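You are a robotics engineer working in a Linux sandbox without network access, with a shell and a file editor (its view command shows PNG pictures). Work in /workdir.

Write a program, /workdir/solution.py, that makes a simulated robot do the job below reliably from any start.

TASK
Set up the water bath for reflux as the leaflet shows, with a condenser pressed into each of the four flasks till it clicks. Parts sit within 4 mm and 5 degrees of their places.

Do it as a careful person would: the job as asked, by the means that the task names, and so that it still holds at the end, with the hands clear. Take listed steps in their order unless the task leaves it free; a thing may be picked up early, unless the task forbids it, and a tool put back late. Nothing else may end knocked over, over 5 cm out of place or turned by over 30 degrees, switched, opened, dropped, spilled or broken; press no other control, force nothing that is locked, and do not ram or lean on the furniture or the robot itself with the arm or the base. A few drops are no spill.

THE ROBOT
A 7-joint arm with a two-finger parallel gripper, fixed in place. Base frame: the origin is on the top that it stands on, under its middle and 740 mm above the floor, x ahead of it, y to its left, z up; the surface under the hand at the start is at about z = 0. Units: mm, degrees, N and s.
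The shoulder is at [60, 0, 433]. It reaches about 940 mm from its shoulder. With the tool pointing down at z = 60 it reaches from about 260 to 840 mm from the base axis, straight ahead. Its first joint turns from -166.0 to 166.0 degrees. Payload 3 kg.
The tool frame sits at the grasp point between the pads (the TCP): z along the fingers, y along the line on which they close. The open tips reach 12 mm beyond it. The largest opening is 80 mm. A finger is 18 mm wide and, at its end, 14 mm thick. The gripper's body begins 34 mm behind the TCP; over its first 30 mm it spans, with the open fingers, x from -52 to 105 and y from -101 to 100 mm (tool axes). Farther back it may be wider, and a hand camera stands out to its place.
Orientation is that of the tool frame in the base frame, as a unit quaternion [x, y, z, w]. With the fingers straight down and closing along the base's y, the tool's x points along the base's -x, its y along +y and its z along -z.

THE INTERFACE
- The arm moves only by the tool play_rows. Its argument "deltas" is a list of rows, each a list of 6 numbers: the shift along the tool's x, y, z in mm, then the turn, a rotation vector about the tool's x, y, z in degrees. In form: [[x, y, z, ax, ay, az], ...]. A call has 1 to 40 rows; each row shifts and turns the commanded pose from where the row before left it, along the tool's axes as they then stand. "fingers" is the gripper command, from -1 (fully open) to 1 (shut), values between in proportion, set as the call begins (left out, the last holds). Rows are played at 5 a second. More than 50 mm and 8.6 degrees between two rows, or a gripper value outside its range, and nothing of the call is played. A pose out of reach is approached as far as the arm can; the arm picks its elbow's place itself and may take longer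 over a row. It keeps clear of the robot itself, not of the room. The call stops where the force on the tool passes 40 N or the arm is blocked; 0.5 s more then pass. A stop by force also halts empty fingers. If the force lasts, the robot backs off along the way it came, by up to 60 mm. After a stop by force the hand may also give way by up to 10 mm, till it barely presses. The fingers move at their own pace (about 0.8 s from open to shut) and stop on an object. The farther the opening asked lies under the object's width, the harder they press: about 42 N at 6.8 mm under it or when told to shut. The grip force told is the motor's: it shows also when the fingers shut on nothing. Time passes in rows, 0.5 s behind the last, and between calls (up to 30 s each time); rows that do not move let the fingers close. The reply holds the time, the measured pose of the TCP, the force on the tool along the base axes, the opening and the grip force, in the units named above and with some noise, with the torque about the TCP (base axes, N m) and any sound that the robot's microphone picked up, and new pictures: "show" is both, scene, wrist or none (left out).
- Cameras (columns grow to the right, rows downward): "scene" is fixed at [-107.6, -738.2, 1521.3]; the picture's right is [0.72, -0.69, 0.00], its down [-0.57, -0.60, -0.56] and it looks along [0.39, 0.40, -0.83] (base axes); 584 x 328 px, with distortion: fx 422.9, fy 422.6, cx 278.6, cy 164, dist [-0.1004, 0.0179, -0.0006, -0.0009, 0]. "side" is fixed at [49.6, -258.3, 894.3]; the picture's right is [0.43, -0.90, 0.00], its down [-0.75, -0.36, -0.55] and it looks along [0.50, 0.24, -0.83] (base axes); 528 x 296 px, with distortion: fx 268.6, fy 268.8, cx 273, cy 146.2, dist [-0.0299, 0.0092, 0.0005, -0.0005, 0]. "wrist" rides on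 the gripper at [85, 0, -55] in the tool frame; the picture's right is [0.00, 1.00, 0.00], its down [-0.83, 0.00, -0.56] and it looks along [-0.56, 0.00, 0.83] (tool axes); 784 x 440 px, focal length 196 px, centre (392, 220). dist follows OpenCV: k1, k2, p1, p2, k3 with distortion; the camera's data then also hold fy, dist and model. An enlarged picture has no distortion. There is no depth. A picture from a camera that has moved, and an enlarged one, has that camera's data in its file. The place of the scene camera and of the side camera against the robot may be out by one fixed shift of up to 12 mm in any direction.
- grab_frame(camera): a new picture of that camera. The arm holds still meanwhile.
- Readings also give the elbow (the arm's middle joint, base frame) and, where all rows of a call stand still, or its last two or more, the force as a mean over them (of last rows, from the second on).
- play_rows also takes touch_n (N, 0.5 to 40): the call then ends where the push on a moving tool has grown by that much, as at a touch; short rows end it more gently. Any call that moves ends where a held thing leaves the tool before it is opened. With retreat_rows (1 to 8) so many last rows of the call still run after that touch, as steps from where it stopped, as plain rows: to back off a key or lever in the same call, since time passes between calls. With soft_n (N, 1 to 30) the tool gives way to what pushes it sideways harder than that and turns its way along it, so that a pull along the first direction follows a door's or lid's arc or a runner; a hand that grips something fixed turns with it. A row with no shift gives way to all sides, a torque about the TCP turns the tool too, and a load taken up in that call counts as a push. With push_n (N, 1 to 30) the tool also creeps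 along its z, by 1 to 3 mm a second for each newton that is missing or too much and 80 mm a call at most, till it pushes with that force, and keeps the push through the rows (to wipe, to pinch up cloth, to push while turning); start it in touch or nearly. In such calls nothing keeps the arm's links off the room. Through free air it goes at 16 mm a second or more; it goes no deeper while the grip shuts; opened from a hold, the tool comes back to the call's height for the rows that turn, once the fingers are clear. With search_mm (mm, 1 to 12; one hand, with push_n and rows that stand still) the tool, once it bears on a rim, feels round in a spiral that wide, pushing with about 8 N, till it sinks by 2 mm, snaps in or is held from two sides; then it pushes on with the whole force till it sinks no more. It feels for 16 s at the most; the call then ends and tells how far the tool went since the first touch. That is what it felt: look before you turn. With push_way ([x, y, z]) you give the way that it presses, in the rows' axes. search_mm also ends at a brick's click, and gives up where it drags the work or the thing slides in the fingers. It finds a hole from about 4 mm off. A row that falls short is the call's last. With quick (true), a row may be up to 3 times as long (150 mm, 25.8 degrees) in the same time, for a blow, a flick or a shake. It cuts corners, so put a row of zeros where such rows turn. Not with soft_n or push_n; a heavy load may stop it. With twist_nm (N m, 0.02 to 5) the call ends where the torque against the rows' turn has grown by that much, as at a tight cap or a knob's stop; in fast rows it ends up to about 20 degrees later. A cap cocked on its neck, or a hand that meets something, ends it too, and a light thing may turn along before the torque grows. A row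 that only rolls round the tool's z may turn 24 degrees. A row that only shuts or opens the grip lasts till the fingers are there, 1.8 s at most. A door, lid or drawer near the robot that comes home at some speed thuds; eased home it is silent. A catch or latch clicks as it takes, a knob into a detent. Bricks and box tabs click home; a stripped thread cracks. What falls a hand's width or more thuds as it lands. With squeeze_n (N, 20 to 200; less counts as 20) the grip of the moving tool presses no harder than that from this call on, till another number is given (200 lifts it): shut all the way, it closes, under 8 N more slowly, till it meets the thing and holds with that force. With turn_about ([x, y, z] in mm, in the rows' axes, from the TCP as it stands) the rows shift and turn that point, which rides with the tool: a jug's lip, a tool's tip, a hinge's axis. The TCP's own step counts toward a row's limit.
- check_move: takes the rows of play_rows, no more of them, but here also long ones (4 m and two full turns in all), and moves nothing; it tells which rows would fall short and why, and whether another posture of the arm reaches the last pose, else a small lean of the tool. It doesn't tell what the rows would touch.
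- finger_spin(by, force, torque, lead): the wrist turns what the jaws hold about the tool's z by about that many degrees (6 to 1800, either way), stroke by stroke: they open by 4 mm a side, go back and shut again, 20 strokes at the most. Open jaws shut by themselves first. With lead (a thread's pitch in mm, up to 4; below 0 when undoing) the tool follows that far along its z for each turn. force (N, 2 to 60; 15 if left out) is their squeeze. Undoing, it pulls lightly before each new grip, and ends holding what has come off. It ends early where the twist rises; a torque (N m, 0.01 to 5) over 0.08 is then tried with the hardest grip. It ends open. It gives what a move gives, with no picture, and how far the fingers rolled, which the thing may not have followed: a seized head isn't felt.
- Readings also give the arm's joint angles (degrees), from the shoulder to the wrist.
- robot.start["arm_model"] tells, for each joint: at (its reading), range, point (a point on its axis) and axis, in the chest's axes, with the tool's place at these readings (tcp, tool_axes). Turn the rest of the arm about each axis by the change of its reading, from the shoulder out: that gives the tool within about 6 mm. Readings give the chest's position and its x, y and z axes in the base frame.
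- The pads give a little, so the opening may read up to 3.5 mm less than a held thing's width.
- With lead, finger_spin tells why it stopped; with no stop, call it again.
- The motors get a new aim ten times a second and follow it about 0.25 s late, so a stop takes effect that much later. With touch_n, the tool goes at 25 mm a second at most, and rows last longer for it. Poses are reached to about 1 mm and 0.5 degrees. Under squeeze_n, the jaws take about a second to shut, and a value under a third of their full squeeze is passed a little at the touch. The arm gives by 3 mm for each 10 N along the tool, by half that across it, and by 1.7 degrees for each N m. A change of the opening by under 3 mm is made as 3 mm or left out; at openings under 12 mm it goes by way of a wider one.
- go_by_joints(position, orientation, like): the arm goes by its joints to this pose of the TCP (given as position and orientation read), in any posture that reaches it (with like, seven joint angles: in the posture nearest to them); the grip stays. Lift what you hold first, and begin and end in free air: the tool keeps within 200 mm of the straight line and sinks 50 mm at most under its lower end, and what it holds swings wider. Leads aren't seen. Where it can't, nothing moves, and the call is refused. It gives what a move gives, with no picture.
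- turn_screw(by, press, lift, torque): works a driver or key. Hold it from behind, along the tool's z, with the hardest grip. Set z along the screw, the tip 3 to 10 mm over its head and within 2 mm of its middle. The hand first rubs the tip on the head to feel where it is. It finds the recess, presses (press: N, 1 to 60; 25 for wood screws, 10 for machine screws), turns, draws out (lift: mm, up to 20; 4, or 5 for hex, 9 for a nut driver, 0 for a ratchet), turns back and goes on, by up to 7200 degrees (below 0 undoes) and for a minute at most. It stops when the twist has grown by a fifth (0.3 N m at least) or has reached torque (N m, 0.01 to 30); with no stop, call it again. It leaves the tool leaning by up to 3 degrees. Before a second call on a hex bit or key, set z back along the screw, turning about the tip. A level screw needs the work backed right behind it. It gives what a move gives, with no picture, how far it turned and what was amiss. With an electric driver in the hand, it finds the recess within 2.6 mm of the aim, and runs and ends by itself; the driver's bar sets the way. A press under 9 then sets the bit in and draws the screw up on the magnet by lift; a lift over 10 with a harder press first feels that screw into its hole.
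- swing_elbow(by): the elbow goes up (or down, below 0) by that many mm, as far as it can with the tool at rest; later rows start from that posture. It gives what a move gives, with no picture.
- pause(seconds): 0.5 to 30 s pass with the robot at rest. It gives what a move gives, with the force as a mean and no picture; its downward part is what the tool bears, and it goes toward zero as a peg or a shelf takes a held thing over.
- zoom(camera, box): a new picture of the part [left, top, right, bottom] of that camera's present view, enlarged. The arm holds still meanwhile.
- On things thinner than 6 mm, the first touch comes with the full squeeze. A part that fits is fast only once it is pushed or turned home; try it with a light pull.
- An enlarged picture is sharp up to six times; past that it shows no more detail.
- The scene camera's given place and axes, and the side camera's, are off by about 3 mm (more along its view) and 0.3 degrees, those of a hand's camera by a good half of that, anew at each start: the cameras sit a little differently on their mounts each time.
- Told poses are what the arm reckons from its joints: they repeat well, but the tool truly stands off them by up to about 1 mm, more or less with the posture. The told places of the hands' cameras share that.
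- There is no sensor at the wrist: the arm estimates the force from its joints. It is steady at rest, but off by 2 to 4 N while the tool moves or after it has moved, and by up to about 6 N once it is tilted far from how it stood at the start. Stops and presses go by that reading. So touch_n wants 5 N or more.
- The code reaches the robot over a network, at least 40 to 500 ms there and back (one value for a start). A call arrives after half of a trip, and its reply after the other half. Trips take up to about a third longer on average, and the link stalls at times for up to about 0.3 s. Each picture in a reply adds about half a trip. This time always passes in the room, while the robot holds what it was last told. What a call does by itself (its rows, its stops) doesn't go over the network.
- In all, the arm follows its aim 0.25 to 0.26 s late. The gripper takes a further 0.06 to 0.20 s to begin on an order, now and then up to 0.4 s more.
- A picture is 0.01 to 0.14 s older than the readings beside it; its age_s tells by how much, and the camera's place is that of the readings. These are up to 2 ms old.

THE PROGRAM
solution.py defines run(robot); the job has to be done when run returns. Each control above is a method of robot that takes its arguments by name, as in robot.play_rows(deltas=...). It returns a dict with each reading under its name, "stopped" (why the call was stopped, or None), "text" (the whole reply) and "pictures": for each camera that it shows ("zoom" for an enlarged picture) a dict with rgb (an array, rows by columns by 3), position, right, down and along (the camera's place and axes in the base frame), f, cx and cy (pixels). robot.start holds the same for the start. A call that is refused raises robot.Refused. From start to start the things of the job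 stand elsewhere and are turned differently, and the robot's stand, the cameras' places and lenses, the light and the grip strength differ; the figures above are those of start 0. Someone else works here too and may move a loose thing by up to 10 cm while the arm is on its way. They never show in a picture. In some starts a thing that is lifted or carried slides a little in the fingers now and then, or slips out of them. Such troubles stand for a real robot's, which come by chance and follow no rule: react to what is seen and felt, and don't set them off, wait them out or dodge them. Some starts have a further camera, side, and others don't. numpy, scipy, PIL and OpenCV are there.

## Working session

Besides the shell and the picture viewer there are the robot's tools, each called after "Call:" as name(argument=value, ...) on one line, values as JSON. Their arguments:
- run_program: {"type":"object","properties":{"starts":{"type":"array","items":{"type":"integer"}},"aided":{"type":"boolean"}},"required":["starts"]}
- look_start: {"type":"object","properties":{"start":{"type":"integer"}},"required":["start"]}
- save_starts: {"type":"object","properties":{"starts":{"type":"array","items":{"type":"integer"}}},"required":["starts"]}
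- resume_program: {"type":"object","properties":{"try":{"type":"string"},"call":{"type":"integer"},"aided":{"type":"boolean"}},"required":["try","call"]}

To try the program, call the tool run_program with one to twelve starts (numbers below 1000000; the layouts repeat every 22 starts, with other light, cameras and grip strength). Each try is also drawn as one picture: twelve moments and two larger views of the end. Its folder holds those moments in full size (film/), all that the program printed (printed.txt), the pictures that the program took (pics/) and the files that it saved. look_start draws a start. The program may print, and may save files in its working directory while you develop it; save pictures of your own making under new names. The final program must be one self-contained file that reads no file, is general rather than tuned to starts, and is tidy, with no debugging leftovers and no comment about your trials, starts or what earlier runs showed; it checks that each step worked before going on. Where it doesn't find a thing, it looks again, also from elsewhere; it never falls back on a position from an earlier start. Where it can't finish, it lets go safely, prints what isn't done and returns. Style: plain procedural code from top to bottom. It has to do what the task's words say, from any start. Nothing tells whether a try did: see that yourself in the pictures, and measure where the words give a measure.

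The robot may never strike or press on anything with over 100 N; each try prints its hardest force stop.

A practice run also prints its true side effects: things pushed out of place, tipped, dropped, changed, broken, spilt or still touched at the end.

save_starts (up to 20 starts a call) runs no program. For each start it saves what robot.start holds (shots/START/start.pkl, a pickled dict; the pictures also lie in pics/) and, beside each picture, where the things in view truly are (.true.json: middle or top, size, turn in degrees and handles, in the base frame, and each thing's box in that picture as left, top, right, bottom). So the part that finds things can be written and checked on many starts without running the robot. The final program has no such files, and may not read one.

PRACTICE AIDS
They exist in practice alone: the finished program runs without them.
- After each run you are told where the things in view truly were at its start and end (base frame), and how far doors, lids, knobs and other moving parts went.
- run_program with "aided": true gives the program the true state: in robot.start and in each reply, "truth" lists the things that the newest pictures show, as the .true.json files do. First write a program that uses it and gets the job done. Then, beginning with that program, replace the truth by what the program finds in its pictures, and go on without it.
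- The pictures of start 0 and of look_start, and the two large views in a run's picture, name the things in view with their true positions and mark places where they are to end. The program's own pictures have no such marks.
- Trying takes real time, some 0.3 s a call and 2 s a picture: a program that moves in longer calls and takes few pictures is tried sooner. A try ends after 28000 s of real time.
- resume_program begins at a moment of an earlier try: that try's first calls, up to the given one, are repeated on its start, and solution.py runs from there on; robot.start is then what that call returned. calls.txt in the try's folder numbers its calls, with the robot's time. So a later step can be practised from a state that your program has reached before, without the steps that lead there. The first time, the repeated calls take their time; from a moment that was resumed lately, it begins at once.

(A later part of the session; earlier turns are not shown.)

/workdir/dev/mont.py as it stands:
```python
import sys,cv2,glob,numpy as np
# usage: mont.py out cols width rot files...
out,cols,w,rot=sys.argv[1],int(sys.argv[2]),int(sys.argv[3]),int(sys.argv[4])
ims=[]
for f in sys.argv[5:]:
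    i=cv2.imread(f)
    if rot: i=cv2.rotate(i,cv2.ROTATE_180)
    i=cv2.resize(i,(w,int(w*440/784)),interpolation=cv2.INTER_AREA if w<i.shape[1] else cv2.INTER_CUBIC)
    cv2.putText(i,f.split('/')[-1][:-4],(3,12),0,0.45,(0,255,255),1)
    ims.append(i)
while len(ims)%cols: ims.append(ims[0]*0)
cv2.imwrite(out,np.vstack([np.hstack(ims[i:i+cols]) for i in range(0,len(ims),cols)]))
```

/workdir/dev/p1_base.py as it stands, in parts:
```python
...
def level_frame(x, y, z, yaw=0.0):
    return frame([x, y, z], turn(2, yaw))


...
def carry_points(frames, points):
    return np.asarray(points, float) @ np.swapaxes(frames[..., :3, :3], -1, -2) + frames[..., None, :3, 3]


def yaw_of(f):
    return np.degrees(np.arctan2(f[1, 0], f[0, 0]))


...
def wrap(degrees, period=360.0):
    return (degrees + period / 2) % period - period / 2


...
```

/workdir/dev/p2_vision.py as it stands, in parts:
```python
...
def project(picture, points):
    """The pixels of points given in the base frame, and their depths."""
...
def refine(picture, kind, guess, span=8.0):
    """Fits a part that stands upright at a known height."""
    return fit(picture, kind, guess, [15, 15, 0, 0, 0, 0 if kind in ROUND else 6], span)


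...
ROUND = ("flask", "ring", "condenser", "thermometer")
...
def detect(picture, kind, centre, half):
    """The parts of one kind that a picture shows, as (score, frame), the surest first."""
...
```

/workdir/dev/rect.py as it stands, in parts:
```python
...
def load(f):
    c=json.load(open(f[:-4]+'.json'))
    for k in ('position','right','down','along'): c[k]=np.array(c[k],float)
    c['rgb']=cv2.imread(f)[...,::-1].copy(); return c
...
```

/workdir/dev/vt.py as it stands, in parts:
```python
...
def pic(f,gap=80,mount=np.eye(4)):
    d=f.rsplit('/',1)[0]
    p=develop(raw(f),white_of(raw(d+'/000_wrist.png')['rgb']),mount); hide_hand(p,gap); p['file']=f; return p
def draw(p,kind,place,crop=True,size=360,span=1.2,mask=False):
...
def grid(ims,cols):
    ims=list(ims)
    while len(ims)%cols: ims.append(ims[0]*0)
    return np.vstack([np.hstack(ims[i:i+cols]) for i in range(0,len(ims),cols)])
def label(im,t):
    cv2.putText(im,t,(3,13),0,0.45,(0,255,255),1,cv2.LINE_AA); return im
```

```bash
cd /workdir; cat summary.txt | cut -c1-260; ls runs/009_start4 runs/009_start4/pics; cat runs/009_start4/printed.txt; cat shots/4/pics/*wrist*.true.json 2>/dev/null | head -c 1500
```

```text
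===== 0 [438.2, 208.2, 343.7] [0.0, 1.0, 0.0, 0.0] [7.0, -13.7, 22.0, 146.9, 7.1, 46.1, 23.5] [-0.2, -0.1, 433.0]
   scene [-107.6 -738.2 1521.3] [ 0.3896  0.4042 -0.8275] 422.9 (328, 584, 3) [-0.1004  0.0179 -0.0006 -0.0009  0.    ]
   wrist [353.6 209.  398.2] [ 5.629e-01 -3.000e-04 -8.265e-01] 195.8 (440, 784, 3) None
   side [  49.6 -258.3  894.3] [ 0.498   0.236  -0.8344] 268.6 (296, 528, 3) [-0.0299  0.0092  0.0005 -0.0005  0.    ]
      air condenser [((698, 191, 124), 157), ((744, 171, 124), 157), ((790, 151, 124), 157), ((836, 132, 124), 157)] [30.0, 30.0, 176.0]
      bath cover [((273, -43, 18), -2)] [214.0, 198.0, 36.0]
      bath thermometer [((886, 110, 101), 157)] [18.0, 18.0, 181.0]
      cover ring [((451, -82, 12), 177), ((552, -105, 12), 172), ((671, -117, 12), -178), ((798, -98, 12), 171)] [78.0, 78.0, 23.0]
      flask rack [((269, 175, 36), -2)] [192.0, 176.0, 72.0]
      leaflet [((496, 390, 133), 0)] [420.0, 193.0, 265.0]
      reflux flask [((705, 6, 55), -179), ((794, 8, 55), 169), ((904, -85, 55), -173), ((920, 4, 55), 175)] [64.0, 64.0, 110.0]
===== 1 [78.5, 411.9, 342.1] [0.0, 1.0, 0.0, 0.0] [66.4, -17.0, 21.5, 150.3, 8.6, 45.9, 81.0] [0.0, 0.1, 433.1]
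   scene [1361.4  468.6  981.5] [-0.7417 -0.0745 -0.6666] 422.9 (328, 584, 3) [-0.1004  0.0179 -0.0006 -0.0009  0.    ]
   wrist [ -6.  411.3 396.8] [ 5.616e-01  2.000e-04 -8.274e-01] 195.8 (440, 784, 3) None
   side [ 215.9 -242.7  806.5] [ 0.1853  0.6195 -0.7628] 277.8 (296, 528, 3) [-0.0299  0.0092  0.0005 -0.0005  0.    ]
      air condenser [((280, 625, 124), -155), ((325, 645, 124), -155), ((371, 666, 124), -155), ((416, 687, 124), -155)] [30.0, 30.0, 176.0]
      bath cover [((239, 156, 18), 47)] [214.0, 198.0, 36.0]
      bath thermometer [((466, 710, 101), -155)] [18.0, 18.0, 181.0]
      cover ring [((404, 248, 12), -141), ((464, 327, 12), -135), ((570, 401, 12), -134), ((638, 483, 12), -144)] [78.0, 78.0, 23.0]
      flask rack [((56, 318, 36), 51)] [192.0, 176.0, 72.0]
      leaflet [((86, 673, 133), 43)] [420.0, 193.0, 265.0]
      reflux flask [((456, 473, 55), -108), ((515, 586, 55), -99), ((614, 661, 55), -140), ((724, 564, 55), -145)] [64.0, 64.0, 110.0]
===== 2 [470.3, 249.6, 284.6] [0.001, 1.0, 0.0, 0.0] [31.0, 2.0, 0.4, 140.6, 0.0, 37.5, 31.4] [0.1, 0.1, 433.0]
   scene [  53.6 -301.5  894.4] [ 0.4868  0.2751 -0.8291] 304.5 (328, 584, 3) [-0.1004  0.0179 -0.0006 -0.0009  0.    ]
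   wrist [384.4 250.1 339.2] [ 5.622e-01 -8.000e-04 -8.270e-01] 195.8 (440, 784, 3) None
   side [1179.8 -519.6 1164.1] [-0.4679  0.401  -0.7875] 386.7 (296, 528, 3) [-0.0299  0.0092  0.0005 -0.0005  0.    ]
      air condenser [((692, 162, 124), -161), ((739, 178, 124), -161), ((787, 195, 124), -161), ((834, 211, 124), -161)] [30.0, 30.0, 176.0]
      bath cover [((267, -39, 18), 6)] [214.0, 198.0, 36.0]
      bath thermometer [((886, 230, 101), -161)] [18.0, 18.0, 181.0]
      cover ring [((447, -116, 12), -178), ((565, -100, 12), -177), ((676, -85, 12), -160), ((813, -104, 12), -164)] [78.0, 78.0, 23.0]
      flask rack [((308, 192, 36), 0)] [192.0, 176.0, 72.0]
      leaflet [((475, 415, 133), -2)] [420.0, 193.0, 265.0]
      reflux flask [((695, 24, 55), -179), ((782, 34, 55), 166), ((923, -109, 55), 168), ((928, 15, 55), -177)] [64.0, 64.0, 110.0]
===== 3 [521.5, 164.7, 381.8] [0.001, 1.0, 0.0, 0.0] [17.2, -6.4, 2.4, 133.8, 0.4, 52.7, 19.5] [0.0, -0.0, 433.2]
   scene [  24.  -309.7  872. ] [ 0.5096  0.2814 -0.8131] 310.2 (328, 584, 3) [-0.1004  0.0179 -0.0006 -0.0009  0.    ]
   wrist [435.7 164.5 436.7] [ 0.5608 -0.0009 -0.828 ] 195.8 (440, 784, 3) None
   side [1385.5 -716.3  827. ] [-0.6274  0.5711 -0.5293] 392.9 (296, 528, 3) [-0.0299  0.0092  0.0005 -0.0005  0.    ]
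      air condenser [((727, 176, 124), 177), ((777, 174, 124), 177), ((827, 171, 124), 177), ((877, 169, 124), 177)] [30.0, 30.0, 176.0]
      bath cover [((259, -41, 18), -3)] [214.0, 198.0, 36.0]
      bath thermometer [((932, 166, 101), 177)] [18.0, 18.0, 181.0]
      cover ring [((439, -84, 12), 156), ((562, -108, 12), -165), ((676, -67, 12), -169), ((804, -107, 12), -177)] [78.0, 78.0, 23.0]
      flask rack [((257, 181, 36), -8)] [192.0, 176.0, 72.0]
      leaflet [((456, 398, 133), -1)] [420.0, 193.0, 265.0]
      reflux flask [((691, 66, 55), -155), ((795, 18, 55), -164), ((887, 39, 55), -179), ((921, -84, 55), -165)] [64.0, 64.0, 110.0]
===== 4 [232.1, -325.1, 329.0] [0.0, 1.0, 0.0, 0.0] [-61.8, -22.5, -0.3, 158.8, -0.1, 43.7, -62.0] [0.0, 0.0, 433.0]
   scene [1164.9 -624.   705.9] [-0.6405  0.4459 -0.6253] 343.8 (328, 584, 3) [-0.1004  0.0179 -0.0006 -0.0009  0.    ]
   wrist [ 147.5 -324.7  383.6] [ 5.622e-01  8.000e-04 -8.270e-01] 195.8 (440, 784, 3) None
   side [1701.2 -942.4 1122.4] [-0.6846  0.4394 -0.5816] 392.9 (296, 528, 3) [-0.0299  0.0092  0.0005 -0.0005  0.    ]
      air condenser [((696, -61, 124), -175), ((746, -57, 124), -175), ((795, -52, 124), -175), ((845, -48, 124), -175)] [30.0, 30.0, 176.0]
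      bath cover [((216, -252, 18), -2)] [214.0, 198.0, 36.0]
      bath thermometer [((900, -43, 101), -175)] [18.0, 18.0, 181.0]
      cover ring [((437, -296, 12), 155), ((571, -271, 12), -176), ((681, -311, 12), -173), ((793, -309, 12), 176)] [78.0, 78.0, 23.0]
      flask rack [((308, -34, 36), 1)] [192.0, 176.0, 72.0]
      reflux flask [((676, -176, 55), 170), ((783, -164, 55), -169), ((892, -295, 55), -159), ((900, -184, 55), -177)] [64.0, 64.0, 110.0]
===== 5 [484.6, 103.2, 345.8] [0.001, 1.0, 0.0, 0.0] [12.1, -12.0, 1.6, 145.8, 0.5, 46.2, 13.4] [0.1, -0.1, 433.0]
   scene [1054.1 -341.9  879.9] [-0.5407  0.3139 -0.7805] 309.4 (328, 584, 3) [-0.1004  0.0179 -0.0006 -0.0009  0.    ]
   wrist [399.1 102.4 400.3] [ 5.612e-01  2.000e-04 -8.277e-01] 195.8 (440, 784, 3) None
   side [  48.7 -372.7  879.6] [ 0.4726  0.3523 -0.8078] 287.0 (296, 528, 3) [-0.0299  0.0092  0.0005 -0.0005  0.    ]
      air condenser [((668, 197, 124), 161), ((715, 180, 124), 161), ((762, 164, 124), 161), ((810, 148, 124), 161)] [30.0, 30.0, 176.0]
      bath cover [((236, -30, 18), 0)] [214.0, 198.0, 36.0]
      bath thermometer [((861, 130, 101), 161)] [18.0, 18.0, 181.0]
      cover ring [((415, -112, 12), -171), ((540, -79, 12), 170), ((664, -117, 12), -171), ((767, -98, 12), 174)] [78.0, 78.0, 23.0]
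      flask rack [((255, 190, 36), 3)] [192.0, 176.0, 72.0]
      leaflet [((419, 418, 133), -1)] [420.0, 193.0, 265.0]
      reflux flask [((668, 5, 55), 162), ((779, -7, 55), 180), ((889, -89, 55), 165), ((916, 6, 55), -169)] [64.0, 64.0, 110.0]
===== 6 [277.3, 341.0, 299.3] [0.001, 1.0, 0.0, 0.0] [56.1, -11.8, 1.5, 154.1, 0.5, 37.8, 57.2] [0.0, -0.0, 433.2]
   scene [1056.3 -530.7  759.8] [-0.5135  0.5769 -0.6353] 373.0 (328, 584, 3) [-0.1004  0.0179 -0.0006 -0.0009  0.    ]
   wrist [192.5 341.6 353.7] [ 0.5624  0.001  -0.8269] 195.8 (440, 784, 3) None
   side [1462.7 -966.5 1215.2] [-0.5241  0.5889 -0.6153] 392.9 (296, 528, 3) [-0.0299  0.0092  0.0005 -0.0005  0.    ]
      air condenser [((583, 232, 124), 175), ((632, 228, 124), 175), ((682, 223, 124), 175), ((732, 219, 124), 175)] [30.0, 30.0, 176.0]
      bath cover [((270, -43, 18), -8)] [214.0, 198.0, 36.0]
      bath thermometer [((787, 214, 101), 175)] [18.0, 18.0, 181.0]
      cover ring [((448, -93, 12), -179), ((552, -84, 12), -166), ((681, -50, 12), -169), ((826, -53, 12), 145)] [78.0, 78.0, 23.0]
      flask rack [((290, 184, 36), -4)] [192.0, 176.0, 72.0]
      leaflet [((508, 402, 133), -2)] [420.0, 193.0, 265.0]
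      reflux flask [((667, 62, 55), 168), ((774, 76, 55), -163), ((918, 123, 55), 156), ((937, -11, 55), -168)] [64.0, 64.0, 110.0]
===== 7 [484.8, 14.3, 321.1] [0.0, 1.0, 0.0, 0.0] [0.2, -11.2, 1.8, 149.3, 0.5, 41.9, 1.6] [0.1, -0.0, 432.9]
   scene [1398.3 -661.4  838.8] [-0.6452  0.5186 -0.561 ] 422.9 (328, 584, 3) [-0.1004  0.0179 -0.0006 -0.0009  0.    ]
   wrist [400.   14.8 375.6] [ 5.632e-01  5.000e-04 -8.264e-01] 195.8 (440, 784, 3) None
   side [1909.3 -370.6 1043.6] [-0.8169  0.2183 -0.5339] 392.9 (296, 528, 3) [-0.0299  0.0092  0.0005 -0.0005  0.    ]
      air condenser [((682, 153, 124), -172), ((732, 159, 124), -172), ((781, 166, 124), -172), ((831, 173, 124), -172)] [30.0, 30.0, 176.0]
      bath cover [((264, -59, 18), 2)] [214.0, 198.0, 36.0]
      bath thermometer [((885, 181, 101), -172)] [18.0, 18.0, 181.0]
      cover ring [((454, -94, 12), 172), ((559, -115, 12), -178), ((680, -60, 12), 173), ((785, -83, 12), 179)] [78.0, 78.0, 23.0]
      flask rack [((239, 192, 36), 7)] [192.0, 176.0, 72.0]
      leaflet [((588, 379, 133), 3)] [420.0, 193.0, 265.0]
      reflux flask [((677, 38, 55), 165), ((792, 16, 55), -179), ((883, -109, 55), 157), ((922, 15, 55), 176)] [64.0, 64.0, 110.0]
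===== 8 [460.5, -149.4, 308.3] [0.0, 1.0, 0.0, 0.0] [21.3, -12.3, -42.8, 149.3, -12.8, 40.6, -11.0] [-0.0, 0.1, 433.1]
   scene [1465.4 -607.5  799.7] [-0.7149  0.4796 -0.5088] 422.9 (328, 584, 3) [-0.1004  0.0179 -0.0006 -0.0009  0.    ]
   wrist [ 375.2 -148.6  363. ] [ 5.620e-01  5.000e-04 -8.272e-01] 195.8 (440, 784, 3) None
   side [1413.6 -573.7 1483.6] [-0.5177  0.3479 -0.7817] 392.9 (296, 528, 3) [-0.0299  0.0092  0.0005 -0.0005  0.    ]
      air condenser [((611, 236, 124), -178), ((661, 238, 124), -178), ((711, 240, 124), -178), ((761, 242, 124), -178)] [30.0, 30.0, 176.0]
      bath cover [((281, -10, 18), 0)] [214.0, 198.0, 36.0]
      bath thermometer [((816, 245, 101), -178)] [18.0, 18.0, 181.0]
      cover ring [((451, -87, 12), -170), ((560, -73, 12), 175), ((671, -124, 12), -180), ((705, -18, 12), 180)] [78.0, 78.0, 23.0]
      flask rack [((248, 195, 36), -2)] [192.0, 176.0, 72.0]
      reflux flask [((670, 134, 55), 164), ((780, 106, 55), 166), ((903, 77, 55), -174), ((933, -11, 55), 177)] [64.0, 64.0, 110.0]
===== 9 [464.8, -138.9, 338.1] [0.0, 1.0, 0.0, 0.0] [10.9, -14.7, -30.2, 147.8, -10.3, 45.4, -11.2] [0.2, 0.1, 433.1]
   scene [1030.7 -445.5  848.8] [-0.4629  0.4748 -0.7485] 322.1 (328, 584, 3) [-0.1004  0.0179 -0.0006 -0.0009  0.    ]
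   wrist [ 379.4 -138.9  392.9] [ 0.5633  0.0009 -0.8264] 195.8 (440, 784, 3) None
   side [1427.7 -795.6 1380.1] [-0.4962  0.48   -0.7234] 392.9 (296, 528, 3) [-0.0299  0.0092  0.0005 -0.0005  0.    ]
      air condenser [((711, 195, 124), 177), ((761, 192, 124), 177), ((811, 189, 124), 177), ((861, 186, 124), 177)] [30.0, 30.0, 176.0]
      bath cover [((246, -47, 18), 3)] [214.0, 198.0, 36.0]
      bath thermometer [((916, 183, 101), 177)] [18.0, 18.0, 181.0]
      cover ring [((435, -72, 12), -163), ((547, -123, 12), 180), ((663, -119, 12), 176), ((792, -107, 12), 179)] [78.0, 78.0, 23.0]
      flask rack [((272, 174, 36), 3)] [192.0, 176.0, 72.0]
      reflux flask [((671, 77, 55), 160), ((796, 23, 55), 174), ((913, 35, 55), -166), ((931, -111, 55), -175)] [64.0, 64.0, 110.0]
===== 10 [468.7, 125.4, 381.0] [0.001, 1.0, 0.0, 0.0] [15.2, -17.1, 1.9, 145.0, 0.7, 52.0, 16.6] [0.0, -0.0, 432.8]
   scene [1316.6 -240.6  631.2] [-0.7766  0.2628 -0.5725] 350.2 (328, 584, 3) [-0.1004  0.0179 -0.0006 -0.0009  0.    ]
   wrist [383.  126.1 435.8] [ 0.5617 -0.0012 -0.8274] 195.8 (440, 784, 3) None
   side [  92.6 -285.9  906.3] [ 0.4715  0.2656 -0.8409] 275.3 (296, 528, 3) [-0.0299  0.0092  0.0005 -0.0005  0.    ]
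      air condenser [((735, 153, 124), -163), ((782, 168, 124), -163), ((830, 182, 124), -163), ((878, 197, 124), -163)] [30.0, 30.0, 176.0]
      bath cover [((281, -20, 18), 1)] [214.0, 198.0, 36.0]
      bath thermometer [((930, 214, 101), -163)] [18.0, 18.0, 181.0]
      cover ring [((463, -77, 12), 179), ((562, -91, 12), 177), ((679, -96, 12), -174), ((804, -111, 12), 169)] [78.0, 78.0, 23.0]
      flask rack [((297, 193, 36), 1)] [192.0, 176.0, 72.0]
      leaflet [((476, 411, 133), -1)] [420.0, 193.0, 265.0]
      reflux flask [((691, 8, 55), 167), ((787, -2, 55), 180), ((923, 26, 55), 149), ((931, -91, 55), -177)] [64.0, 64.0, 110.0]
===== 11 [383.1, -369.9, 347.6] [0.0, 1.0, 0.0, 0.0] [-47.7, -3.2, -1.1, 135.7, -0.1, 47.5, -48.8] [-0.2, 0.1, 433.0]
   scene [  516.8 -1193.2   712.1] [-0.2693  0.6672 -0.6945] 335.8 (328, 584, 3) [-0.1004  0.0179 -0.0006 -0.0009  0.    ]
   wrist [ 297.6 -370.4  402.2] [ 5.628e-01 -1.000e-04 -8.265e-01] 195.8 (440, 784, 3) None
   side [  848.6 -2076.1  1536.7] [-0.2577  0.7139 -0.651 ] 392.9 (296, 528, 3) [-0.0299  0.0092  0.0005 -0.0005  0.    ]
      air condenser [((59, -247, 124), -89), ((60, -347, 124), -89), ((60, -297, 124), -89), ((61, -397, 124), -89)] [30.0, 30.0, 176.0]
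      bath cover [((308, -787, 18), 92)] [214.0, 198.0, 36.0]
      bath thermometer [((58, -192, 101), -89)] [18.0, 18.0, 181.0]
      cover ring [((320, -614, 12), -90), ((327, -498, 12), -86), ((347, -269, 12), -90), ((360, -381, 12), -107)] [78.0, 78.0, 23.0]
      flask rack [((67, -824, 36), 94)] [192.0, 176.0, 72.0]
      reflux flask [((159, -269, 55), -84), ((162, -392, 55), -119), ((225, -147, 55), -101), ((363, -181, 55), -92)] [64.0, 64.0, 110.0]
===== 12 [385.3, 152.2, 346.8] [0.0, 1.0, -0.001, 0.0] [23.3, -26.5, 2.0, 159.0, 1.1, 47.6, 24.2] [-0.1, 0.0, 433.0]
   scene [1079.5 -453.7  763.2] [-0.5509  0.452  -0.7016] 348.6 (328, 584, 3) [-0.1004  0.0179 -0.0006 -0.0009  0.    ]
   wrist [300.7 153.1 401.3] [ 5.611e-01 -2.000e-04 -8.278e-01] 195.8 (440, 784, 3) None
   side [1612.8 -877.  1100.3] [-0.6322  0.5124 -0.5812] 392.9 (296, 528, 3) [-0.0299  0.0092  0.0005 -0.0005  0.    ]
      air condenser [((687, 155, 124), 169), ((737, 145, 124), 169), ((786, 136, 124), 169), ((835, 126, 124), 169)] [30.0, 30.0, 176.0]
      bath cover [((250, -42, 18), 0)] [214.0, 198.0, 36.0]
      bath thermometer [((889, 116, 101), 169)] [18.0, 18.0, 181.0]
      cover ring [((446, -104, 12), 175), ((569, -65, 12), 171), ((680, -104, 12), 177), ((782, -114, 12), -176)] [78.0, 78.0, 23.0]
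      flask rack [((238, 176, 36), -7)] [192.0, 176.0, 72.0]
      leaflet [((504, 413, 133), 0)] [420.0, 193.0, 265.0]
      reflux flask [((688, 17, 55), -168), ((793, 5, 55), -173), ((910, 3, 55), -175), ((916, -91, 55), -179)] [64.0, 64.0, 110.0]
===== 13 [401.1, -368.8, 389.2] [0.0, 1.0, 0.0, 0.0] [-45.8, -4.9, -1.4, 130.9, -0.1, 54.1, -47.1] [0.2, -0.2, 432.8]
   scene [  402.9 -1168.1   794.1] [-0.158   0.6503 -0.7431] 304.0 (328, 584, 3) [-0.1004  0.0179 -0.0006 -0.0009  0.    ]
   wrist [ 315.8 -369.5  443.7] [ 0.5617 -0.0013 -0.8273] 195.8 (440, 784, 3) None
   side [  900.6 -1433.   1408.8] [-0.3542  0.526  -0.7732] 392.9 (296, 528, 3) [-0.0299  0.0092  0.0005 -0.0005  0.    ]
      air condenser [((25, -373, 124), -113), ((44, -327, 124), -113), ((64, -281, 124), -113), ((83, -235, 124), -113)] [30.0, 30.0, 176.0]
      bath cover [((274, -796, 18), 96)] [214.0, 198.0, 36.0]
      bath thermometer [((104, -184, 101), -113)] [18.0, 18.0, 181.0]
      cover ring [((341, -611, 12), -97), ((341, -242, 12), -81), ((345, -492, 12), -72), ((355, -368, 12), -84)] [78.0, 78.0, 23.0]
      flask rack [((51, -821, 36), 86)] [192.0, 176.0, 72.0]
      reflux flask [((215, -262, 55), -101), ((220, -119, 55), -98), ((236, -378, 55), -62), ((355, -126, 55), -69)] [64.0, 64.0, 110.0]
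===== 14 [468.4, -127.1, 350.7] [0.0, 1.0, 0.0, 0.0] [7.7, -15.6, -25.0, 147.1, -8.9, 47.4, -10.6] [0.0, -0.1, 433.1]
   scene [1116.4 -543.9  772.2] [-0.5416  0.4603 -0.7034] 354.4 (328, 584, 3) [-0.1004  0.0179 -0.0006 -0.0009  0.    ]
   wrist [ 382.8 -127.2  405.4] [ 0.5644  0.0017 -0.8255] 195.8 (440, 784, 3) None
   side [1592.6 -892.7 1234.7] [-0.6016  0.4757 -0.6417] 392.9 (296, 528, 3) [-0.0299  0.0092  0.0005 -0.0005  0.    ]
      air condenser [((725, 34, 124), -171), ((774, 42, 124), -171), ((823, 49, 124), -171), ((873, 57, 124), -171)] [30.0, 30.0, 176.0]
      bath cover [((215, -160, 18), 2)] [214.0, 198.0, 36.0]
      bath thermometer [((927, 66, 101), -171)] [18.0, 18.0, 181.0]
      cover ring [((407, -165, 12), -169), ((534, -186, 12), 176), ((654, -213, 12), 180), ((796, -208, 12), -161)] [78.0, 78.0, 23.0]
      flask rack [((287, 86, 36), -14)] [192.0, 176.0, 72.0]
      reflux flask [((676, -77, 55), -158), ((778, -98, 55), 173), ((916, -103, 55), 163), ((919, -210, 55), -173)] [64.0, 64.0, 110.0]
===== 15 [483.5, 281.6, 309.6] [0.0, 1.0, 0.0, 0.0] [32.9, 3.3, 0.8, 134.2, -0.1, 42.6, 33.7] [-0.2, 0.0, 432.8]
   scene [1251.6  -88.2  752.7] [-0.7278  0.1067 -0.6774] 313.3 (328, 584, 3) [-0.1004  0.0179 -0.0006 -0.0009  0.    ]
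   wrist [398.9 282.2 364.3] [ 5.605e-01 -8.000e-04 -8.282e-01] 195.8 (440, 784, 3) None
   side [1653.3 -652.3 1227.6] [-0.6477  0.4171 -0.6376] 392.9 (296, 528, 3) [-0.0299  0.0092  0.0005 -0.0005  0.    ]
      air condenser [((738, 230, 124), 167), ((787, 218, 124), 167), ((835, 206, 124), 167), ((884, 195, 124), 167)] [30.0, 30.0, 176.0]
      bath cover [((268, -2, 18), 6)] [214.0, 198.0, 36.0]
      bath thermometer [((937, 182, 101), 167)] [18.0, 18.0, 181.0]
      cover ring [((461, -48, 12), 179), ((573, -33, 12), 174), ((680, -62, 12), 179), ((775, -59, 12), 179)] [78.0, 78.0, 23.0]
      flask rack [((215, 238, 36), -4)] [192.0, 176.0, 72.0]
      leaflet [((558, 441, 133), 3)] [420.0, 193.0, 265.0]
      reflux flask [((669, 74, 55), -177), ((763, 62, 55), -175), ((894, 57, 55), 158), ((927, -53, 55), 161)] [64.0, 64.0, 110.0]
===== 16 [354.2, 384.4, 326.8] [0.0, 1.0, 0.0, 0.0] [51.4, -2.3, 1.3, 138.2, 0.1, 44.1, 52.6] [0.1, -0.1, 433.0]
   scene [1073.4 -337.3  865. ] [-0.5494  0.3265 -0.7691] 306.7 (328, 584, 3) [-0.1004  0.0179 -0.0006 -0.0009  0.    ]
   wrist [268.5 385.3 381.1] [ 0.5615 -0.0013 -0.8275] 195.8 (440, 784, 3) None
   side [1506.  -629.9 1403.2] [-0.5708  0.3601 -0.7379] 392.9 (296, 528, 3) [-0.0299  0.0092  0.0005 -0.0005  0.    ]
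      air condenser [((660, 189, 124), 170), ((709, 181, 124), 170), ((758, 172, 124), 170), ((808, 164, 124), 170)] [30.0, 30.0, 176.0]
      bath cover [((238, -28, 18), -4)] [214.0, 198.0, 36.0]
      bath thermometer [((862, 154, 101), 170)] [18.0, 18.0, 181.0]
      cover ring [((414, -90, 12), -174), ((567, -101, 12), 169), ((674, -102, 12), 171), ((788, -89, 12), -168)] [78.0, 78.0, 23.0]
      flask rack [((252, 198, 36), 3)] [192.0, 176.0, 72.0]
      leaflet [((413, 407, 133), -1)] [420.0, 193.0, 265.0]
      reflux flask [((664, 55, 55), -179), ((792, 35, 55), 159), ((915, -95, 55), 166), ((921, 6, 55), 157)] [64.0, 64.0, 110.0]
===== 17 [220.8, -432.3, 295.7] [0.0, 1.0, 0.0, 0.0] [-68.2, -2.3, -1.5, 143.9, -0.1, 38.4, -69.6] [0.0, 0.0, 433.0]
   scene [ 956.2 -839.4  682.6] [-0.6377  0.4205 -0.6454] 349.5 (328, 584, 3) [-0.1004  0.0179 -0.0006 -0.0009  0.    ]
   wrist [ 135.3 -431.5  350.4] [ 5.624e-01  1.000e-04 -8.269e-01] 195.8 (440, 784, 3) None
   side [1581.2 -689.5 1242.1] [-0.7243  0.1601 -0.6707] 392.9 (296, 528, 3) [-0.0299  0.0092  0.0005 -0.0005  0.    ]
      air condenser [((-35, -337, 124), -55), ((-7, -378, 124), -55), ((22, -419, 124), -55), ((50, -460, 124), -55)] [30.0, 30.0, 176.0]
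      bath cover [((563, -546, 18), 134)] [214.0, 198.0, 36.0]
      bath thermometer [((-67, -292, 101), -55)] [18.0, 18.0, 181.0]
      condenser holder [((-10, -374, 31), 125)] [260.0, 80.0, 62.0]
      cover ring [((190, -241, 12), -81), ((292, -236, 12), -49), ((372, -308, 12), -54), ((438, -398, 12), -45)] [78.0, 78.0, 23.0]
      flask rack [((426, -741, 36), 135)] [192.0, 176.0, 72.0]
      reflux flask [((55, -226, 55), -48), ((97, -306, 55), -41), ((204, -328, 55), -25), ((223, -175, 55), -21)] [64.0, 64.0, 110.0]
===== 18 [504.2, 199.5, 372.8] [0.0, 1.0, 0.0, 0.0] [21.3, -6.2, 2.9, 135.0, 0.4, 51.2, 23.9] [0.0, -0.0, 432.9]
   scene [1063.9  471.9  808.7] [-0.6912 -0.0928 -0.7167] 322.4 (328, 584, 3) [-0.1004  0.0179 -0.0006 -0.0009  0.    ]
   wrist [418.6 199.9 427.6] [ 0.5635  0.0012 -0.8261] 195.8 (440, 784, 3) None
   side [1611.8  545.4 1315.6] [-0.7192 -0.0935 -0.6885] 392.9 (296, 528, 3) [-0.0299  0.0092  0.0005 -0.0005  0.    ]
      air condenser [((372, 598, 124), -145), ((412, 627, 124), -145), ((453, 655, 124), -145), ((494, 684, 124), -145)] [30.0, 30.0, 176.0]
      bath cover [((242, 153, 18), 44)] [214.0, 198.0, 36.0]
      bath thermometer [((539, 716, 101), -145)] [18.0, 18.0, 181.0]
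      cover ring [((407, 252, 12), -135), ((473, 332, 12), -126), ((545, 420, 12), -136), ((643, 506, 12), -120)] [78.0, 78.0, 23.0]
      flask rack [((70, 306, 36), 44)] [192.0, 176.0, 72.0]
      reflux flask [((453, 494, 55), -135), ((550, 557, 55), -141), ((628, 648, 55), -120), ((709, 600, 55), -137)] [64.0, 64.0, 110.0]
===== 19 [386.7, -146.8, 386.3] [0.0, 1.0, 0.0, 0.0] [-22.2, -30.9, -2.0, 156.0, -1.3, 55.0, -23.2] [-0.2, -0.0, 432.9]
   scene [1115.  -381.1  778.5] [-0.6043  0.4117 -0.6821] 330.9 (328, 584, 3) [-0.1004  0.0179 -0.0006 -0.0009  0.    ]
   wrist [ 301.7 -146.   441.1] [ 0.5607  0.001  -0.828 ] 195.8 (440, 784, 3) None
   side [1599.3 -684.1 1264.4] [-0.6336  0.4164 -0.652 ] 392.9 (296, 528, 3) [-0.0299  0.0092  0.0005 -0.0005  0.    ]
      air condenser [((666, 207, 124), 176), ((715, 203, 124), 176), ((765, 199, 124), 176), ((815, 195, 124), 176)] [30.0, 30.0, 176.0]
      bath cover [((264, -40, 18), 3)] [214.0, 198.0, 36.0]
      bath thermometer [((870, 191, 101), 176)] [18.0, 18.0, 181.0]
      cover ring [((457, -94, 12), 167), ((561, -89, 12), 177), ((676, -116, 12), -173), ((780, -115, 12), -173)] [78.0, 78.0, 23.0]
      flask rack [((248, 191, 36), 12)] [192.0, 176.0, 72.0]
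      reflux flask [((690, 25, 55), 157), ((792, 83, 55), 164), ((822, -10, 55), -180), ((919, 23, 55), -179)] [64.0, 64.0, 110.0]
===== 20 [478.0, 81.5, 294.6] [0.001, 1.0, 0.0, 0.0] [8.5, -7.7, 2.6, 150.4, 0.6, 37.3, 10.7] [0.0, 0.2, 432.9]
   scene [1229.4 -641.9 1167.9] [-0.5217  0.3459 -0.7799] 422.9 (328, 584, 3) [-0.1004  0.0179 -0.0006 -0.0009  0.    ]
   wrist [393.7  81.6 349.3] [ 0.5623 -0.0009 -0.8269] 195.8 (440, 784, 3) None
   side [ -71.5 -366.6  902.8] [ 0.5458  0.1558 -0.8233] 255.3 (296, 528, 3) [-0.0299  0.0092  0.0005 -0.0005  0.    ]
      air condenser [((715, -23, 124), -177), ((765, -20, 124), -177), ((815, -18, 124), -177), ((865, -15, 124), -177)] [30.0, 30.0, 176.0]
      bath cover [((193, -234, 18), 4)] [214.0, 198.0, 36.0]
      bath thermometer [((920, -13, 101), -177)] [18.0, 18.0, 181.0]
      cover ring [((383, -287, 12), -156), ((555, -295, 12), -162), ((671, -278, 12), 172), ((776, -298, 12), 177)] [78.0, 78.0, 23.0]
      flask rack [((272, -10, 36), 2)] [192.0, 176.0, 72.0]
      leaflet [((457, 211, 133), 1)] [420.0, 193.0, 265.0]
      reflux flask [((694, -172, 55), 151), ((791, -188, 55), -176), ((879, -293, 55), 163), ((906, -168, 55), 156)] [64.0, 64.0, 110.0]
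===== 21 [319.0, -273.7, 306.2] [0.0, 1.0, 0.0, 0.0] [-45.9, -17.7, -0.6, 158.6, -0.3, 39.1, -46.3] [0.1, 0.1, 433.0]
   scene [1128.5 -467.9  717.3] [-0.609   0.4891 -0.6244] 339.2 (328, 584, 3) [-0.1004  0.0179 -0.0006 -0.0009  0.    ]
   wrist [ 234.7 -274.2  360.7] [ 0.5632 -0.0009 -0.8263] 195.8 (440, 784, 3) None
   side [1368.8 -653.9 1482.1] [-0.4879  0.3903 -0.7808] 392.9 (296, 528, 3) [-0.0299  0.0092  0.0005 -0.0005  0.    ]
      air condenser [((662, 238, 124), 169), ((711, 228, 124), 169), ((760, 219, 124), 169), ((809, 209, 124), 169)] [30.0, 30.0, 176.0]
      bath cover [((261, -61, 18), -2)] [214.0, 198.0, 36.0]
      bath thermometer [((863, 198, 101), 169)] [18.0, 18.0, 181.0]
      cover ring [((440, -99, 12), -180), ((554, -85, 12), 177), ((662, -108, 12), 175), ((791, -105, 12), 167)] [78.0, 78.0, 23.0]
      flask rack [((246, 183, 36), -4)] [192.0, 176.0, 72.0]
      reflux flask [((697, 56, 55), 158), ((796, 82, 55), -173), ((901, -85, 55), 155), ((914, 13, 55), 170)] [64.0, 64.0, 110.0]
runs/009_start4:
cal.npy
calls.txt
film
film.png
pics
printed.txt
solution.py

runs/009_start4/pics:
000_scene.json
000_scene.png
000_side.json
000_side.png
000_wrist.json
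000_wrist.png
004_wrist.json
004_wrist.png
008_zoom.json
008_zoom.png
012_zoom.json
012_zoom.png
017_zoom.json
017_zoom.png
021_zoom.json
021_zoom.png
024_zoom.json
024_zoom.png
030_zoom.json
030_zoom.png
034_zoom.json
034_zoom.png
038_zoom.json
038_zoom.png
041_zoom.json
041_zoom.png
045_zoom.json
045_zoom.png
0 [(np.float64(0.66), array([ 517.9, -120.3]), np.float64(0.2))] 1.685720682144165
BATH [510.59, -118.63, 0.0] -0.12 0.845876981208173 0.1143832 [ 0.83 -1.25  4.21] [ 0.19 -0.05 -0.11]
{"time_s": 0.0, "things": [{"name": "flask rack", "centre": [308.0, -34.0, 36.0], "size": [192.0, 176.0, 72.0], "yaw": 1.0, "tilt": 0, "foot_top_z": [0.0, 72.0], "box": [480, 130, 604, 221]}, {"name": "bath cover", "centre": [216.0, -252.0, 18.0], "size": [214.0, 198.0, 36.0], "yaw": -2.0, "tilt": 0, "foot_top_z": [0.0, 36.0], "box": [377, 52, 510, 192]}, {"name": "reflux flask", "centre": [676.0, -176.0, 55.0], "size": [64.0, 64.0, 110.0], "yaw": 170.0, "tilt": 0, "foot_top_z": [0.0, 110.0], "box": [440, 315, 453, 331]}, {"name": "cover ring", "centre": [437.0, -296.0, 12.0], "size": [78.0, 78.0, 23.0], "yaw": 155.0, "tilt": 0, "foot_top_z": [0.0, 23.0], "box": [388, 218, 421, 246]}, {"name": "reflux flask", "centre": [783.0, -164.0, 55.0], "size": [64.0, 64.0, 110.0], "yaw": -169.0, "tilt": 0, "foot_top_z": [0.0, 110.0], "box": [430, 312, 451, 349]}, {"name": "cover ring", "centre": [571.0, -271.0, 12.0], "size": [78.0, 78.0, 23.0], "yaw": -176.0, "tilt": 0, "foot_top_z": [0.0, 23.0], "box": [397, 260, 426, 281]}, {"name": "reflux flask", "centre": [900.0, -184.0, 55.0], "size": [64.0, 64.0, 110.0], "yaw": -177.0, "tilt": 0, "foot_top_z": [0.0, 110.0], "box": [421, 326, 439, 366]}, {"name": "cover ring", "centre": [681.0, -311.0, 12.0], "size": [78.0, 78.0, 23.0], "yaw": -173.0, "tilt":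 0, "foot_top_z": [0.0, 23.0], "box": [383, 287, 409, 304]}, {"name": "reflux flask", "centre": [892.0, -295.0, 55.0], "size": [64.0, 64.0, 110.0], "yaw": -159.0, "tilt": 0, "foot_top_z": [0.
```

View /workdir/start0/pics/000_scene.png

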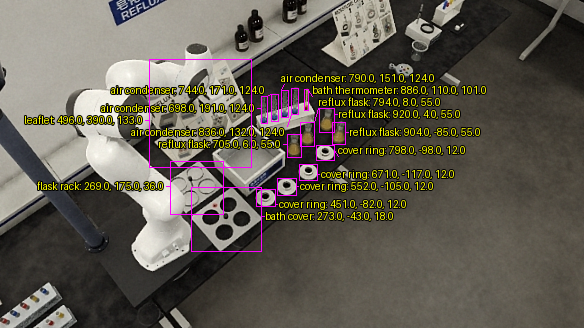

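```bash
cd /workdir; cat > dev/c1.py <<'EOF'
exec(open('/workdir/dev/vt.py').read())
import time,re
NAMES={'air condenser':'condenser','bath cover':'cover','bath thermometer':'thermometer','cover ring':'ring','flask rack':'rack','reflux flask':'flask','condenser holder':'holder'}
def truth(n):
    out={}
    for f in glob.glob(f'/workdir/shots/{n%22}/pics/*.true.json'):
        for t in json.load(open(f))['things']:
            if t['name'] in NAMES: out[(NAMES[t['name']],tuple(t['centre']))]=t
    return [(k[0],np.array(k[1]),t['yaw']) for k,t in out.items()]
if __name__=='__main__':
  for n in map(int,sys.argv[1:]):
    d=f'/workdir/runs/009_start{n}'
    mount,bath=np.load(d+'/cal.npy')
    T=truth(n)
    fs=sorted(glob.glob(d+'/pics/*zoom.png'))[-4:]
    for f,(x,y) in zip(fs,((-260,0),(290,0),(290,-120),(0,-190))):
        p=pic(f,80,mount); c=carry_points(bath,[[x,y,0]])[0]
        s=f'{n} {f[-12:-9]} '
        for kind in ('rack','cover','holder','ring','flask','condenser','thermometer'):
            t=time.time(); found=detect(p,kind,c,260)
            for sc,pl in found:
                near=[(np.linalg.norm(q[:2]-pl[:2,3]),q,yw) for k,q,yw in T if k==kind]
                e=min(near,key=lambda a:a[0]) if near else (99,0,0)
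                s+=f' {kind[:4]}:{sc:.2f}/{e[0]:.1f}'+(f'/{wrap(yaw_of(pl)-e[2],180):.1f}' if kind not in ROUND else '')
        print(s)
EOF
python3 dev/c1.py 1 4 5 11 13 17; rm -f v/z.png; python3 dev/mont.py v/z.png 2 784 0 $(ls runs/009_start5/pics/*zoom.png | tail -4)
```

```text
1 033  rack:0.87/0.5/-0.0 cove:0.90/0.6/0.2
1 037  hold:0.81/99.0/24.8 flas:0.65/1.0 flas:0.52/0.9 cond:0.52/1.1 cond:0.52/0.7 cond:0.50/1.0 cond:0.44/1.4 ther:0.74/0.3
1 040  hold:0.84/99.0/24.8 flas:0.80/1.8 flas:0.75/0.3 flas:0.71/1.8 flas:0.54/1.0 cond:0.62/1.8 cond:0.52/0.8 cond:0.50/2.5 ther:0.52/0.5
1 044  cove:0.75/1.5/0.2 hold:0.54/99.0/45.1 ring:0.60/1.5 ring:0.60/0.8 ring:0.60/0.1 flas:0.72/1.3 cond:0.52/276.5 cond:0.48/341.2 cond:0.43/304.7 cond:0.40/318.5 ther:0.41/551.5
4 034  rack:0.65/0.4/0.4 cove:0.99/1.3/-0.6 hold:0.54/99.0/0.9
4 038  hold:0.97/99.0/4.9 ring:0.60/3.4 flas:0.61/2.1 flas:0.54/1.9 flas:0.42/1.7 flas:0.33/116.1 cond:0.62/9.0 cond:0.56/8.1 cond:0.50/3.8 cond:0.47/3.7 ther:0.80/2.8
4 041  hold:1.00/99.0/4.9 hold:0.59/99.0/90.0 ring:0.64/2.7 ring:0.62/1.9 ring:0.56/2.5 flas:0.76/1.4 flas:0.71/1.6 flas:0.63/1.3 flas:0.63/1.6 cond:0.50/1.7 cond:0.44/3.7 ther:0.62/3.9
4 045  hold:0.60/99.0/-0.0 ring:0.70/1.9 ring:0.69/1.9 ring:0.68/1.9 flas:0.41/0.8 flas:0.33/430.7 cond:0.48/203.1 cond:0.45/251.8 cond:0.44/311.2
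5 033  rack:0.88/2.0/0.2 cove:0.79/1.6/0.1 hold:0.68/99.0/0.0 ther:0.45/623.7
5 037  hold:0.96/99.0/-19.0 flas:0.64/2.3 flas:0.52/2.4 flas:0.48/2.2 cond:0.48/3.2 cond:0.48/2.3 cond:0.46/1.5 cond:0.43/1.0 ther:0.60/1.0
5 040  hold:1.00/99.0/-18.9 flas:0.72/2.9 flas:0.64/2.8 flas:0.63/2.0 flas:0.63/2.5 cond:0.56/1.9 cond:0.54/2.1 cond:0.52/1.6 cond:0.48/5.1 cond:0.41/44.2 cond:0.41/76.6 ther:0.48/0.4
5 044  cove:0.65/2.1/0.1 hold:0.53/99.0/0.2 flas:0.74/2.6 flas:0.64/3.7 cond:0.52/245.7 cond:0.51/272.1 cond:0.47/326.8 ther:0.43/589.6
11 033  rack:0.90/0.4/-0.3 cove:0.81/0.4/0.1
11 037  hold:0.56/99.0/-0.3 hold:0.52/99.0/-87.8 flas:0.86/2.4 flas:0.72/3.4 flas:0.59/1.1 flas:0.53/144.7 cond:0.74/2.4 cond:0.67/2.6 cond:0.60/3.8 cond:0.59/0.6 ther:0.71/0.6
11 040  hold:0.86/99.0/-89.6 flas:0.85/2.2 flas:0.79/1.9 flas:0.46/0.6 flas:0.42/0.4 cond:0.52/6.6 cond:0.52/0.9 cond:0.52/7.4 cond:0.47/0.9 ther:0.66/0.6
11 044  cove:0.86/0.9/0.1 hold:0.50/99.0/89.8 flas:0.60/6.7
13 033  rack:0.87/1.8/0.2 cove:0.98/0.5/-0.0
13 037  hold:0.94/99.0/67.4 hold:0.58/99.0/0.2 ring:0.80/0.1 ring:0.68/1.3 flas:0.85/3.2 flas:0.83/2.4 flas:0.67/0.2 flas:0.52/0.4 cond:0.76/0.4 cond:0.72/0.3 cond:0.64/0.9 cond:0.60/0.0 ther:0.95/0.9
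13 040  hold:0.96/99.0/67.5 ring:0.64/0.5 ring:0.56/0.7 flas:0.86/2.3 flas:0.80/2.7 flas:0.68/0.6 flas:0.52/0.9 cond:0.70/0.7 cond:0.66/1.4 cond:0.65/0.9 cond:0.58/1.3 ther:0.93/1.5
13 044  cove:0.98/2.3/0.0 ring:0.97/0.6 ring:0.93/1.3 ring:0.91/0.2 flas:0.62/2.9 flas:0.51/5.6
17 032  rack:0.67/0.2/0.1 cove:0.96/0.7/0.5 hold:0.54/310.9/9.9 flas:0.31/368.7 flas:0.31/453.3
17 036  hold:0.95/0.9/-0.2 hold:0.58/286.0/-80.0 ring:1.00/0.7 ring:1.00/0.6 flas:0.75/3.1 flas:0.69/1.2 flas:0.69/1.0 flas:0.32/9.7 cond:0.69/1.1 cond:0.69/1.4 cond:0.65/0.7 cond:0.58/1.4 ther:0.72/1.2
17 039  hold:0.99/1.5/-0.4 ring:0.65/1.2 ring:0.60/0.8 flas:0.76/0.9 flas:0.65/1.2 flas:0.58/2.6 flas:0.54/1.5 cond:0.73/1.3 cond:0.72/1.3 cond:0.50/7.5 ther:0.92/1.9
17 043  hold:0.55/218.4/-80.0 ring:1.00/0.7 ring:1.00/1.9 ring:0.97/1.3 ring:0.74/0.3 flas:0.52/2.6 flas:0.34/470.0
```

View /workdir/v/z.png

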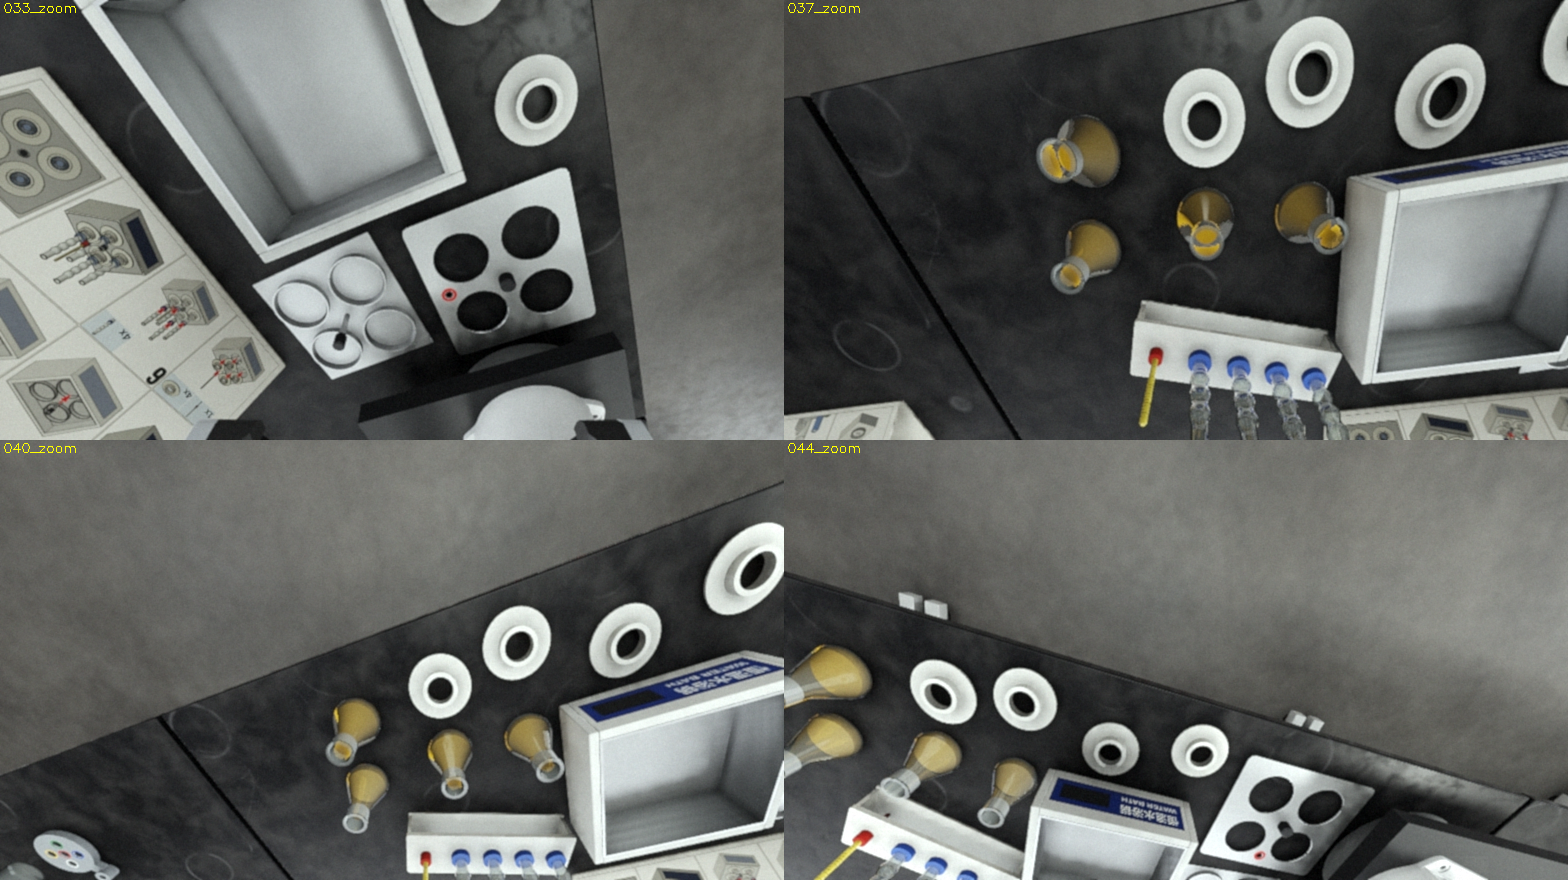

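```bash
cd /workdir; cat > dev/c2.py <<'EOF'
__name__='x'
exec(open('/workdir/dev/c1.py').read())
ims=[]
FOOT={'condenser':36,'thermometer':10}
for n,i,kinds in ((5,1,['ring','flask','condenser','thermometer']),(5,0,['rack','cover']),(17,3,['ring','ring']),(4,2,['ring','flask','condenser']),(13,1,['condenser'])):
    d=f'/workdir/runs/009_start{n}'
    mount,bath=np.load(d+'/cal.npy'); T=truth(n)
    f=sorted(glob.glob(d+'/pics/*zoom.png'))[-4:][i]; p=pic(f,80,mount)
    for j,kind in enumerate(kinds):
        c=[(q,yw) for k,q,yw in T if k==kind]
        c.sort(key=lambda a:np.linalg.norm(project(p,a[0][None])[0][0]-[392,220]))
        q,yw=c[j if kinds[0]==kinds[1%len(kinds)] else 0]
        pl,s,sh=refine(p,kind,level_frame(q[0],q[1],FOOT.get(kind,0),yw))
        ims.append(label(draw(p,kind,pl,size=380),f'{n} {kind} {s:.2f} {(pl[:2,3]-q[:2]).round(1)}'))
cv2.imwrite('v/z.png',grid(ims,4))
EOF
rm -f v/z.png; python3 dev/c2.py
```

```text
(no output)
```

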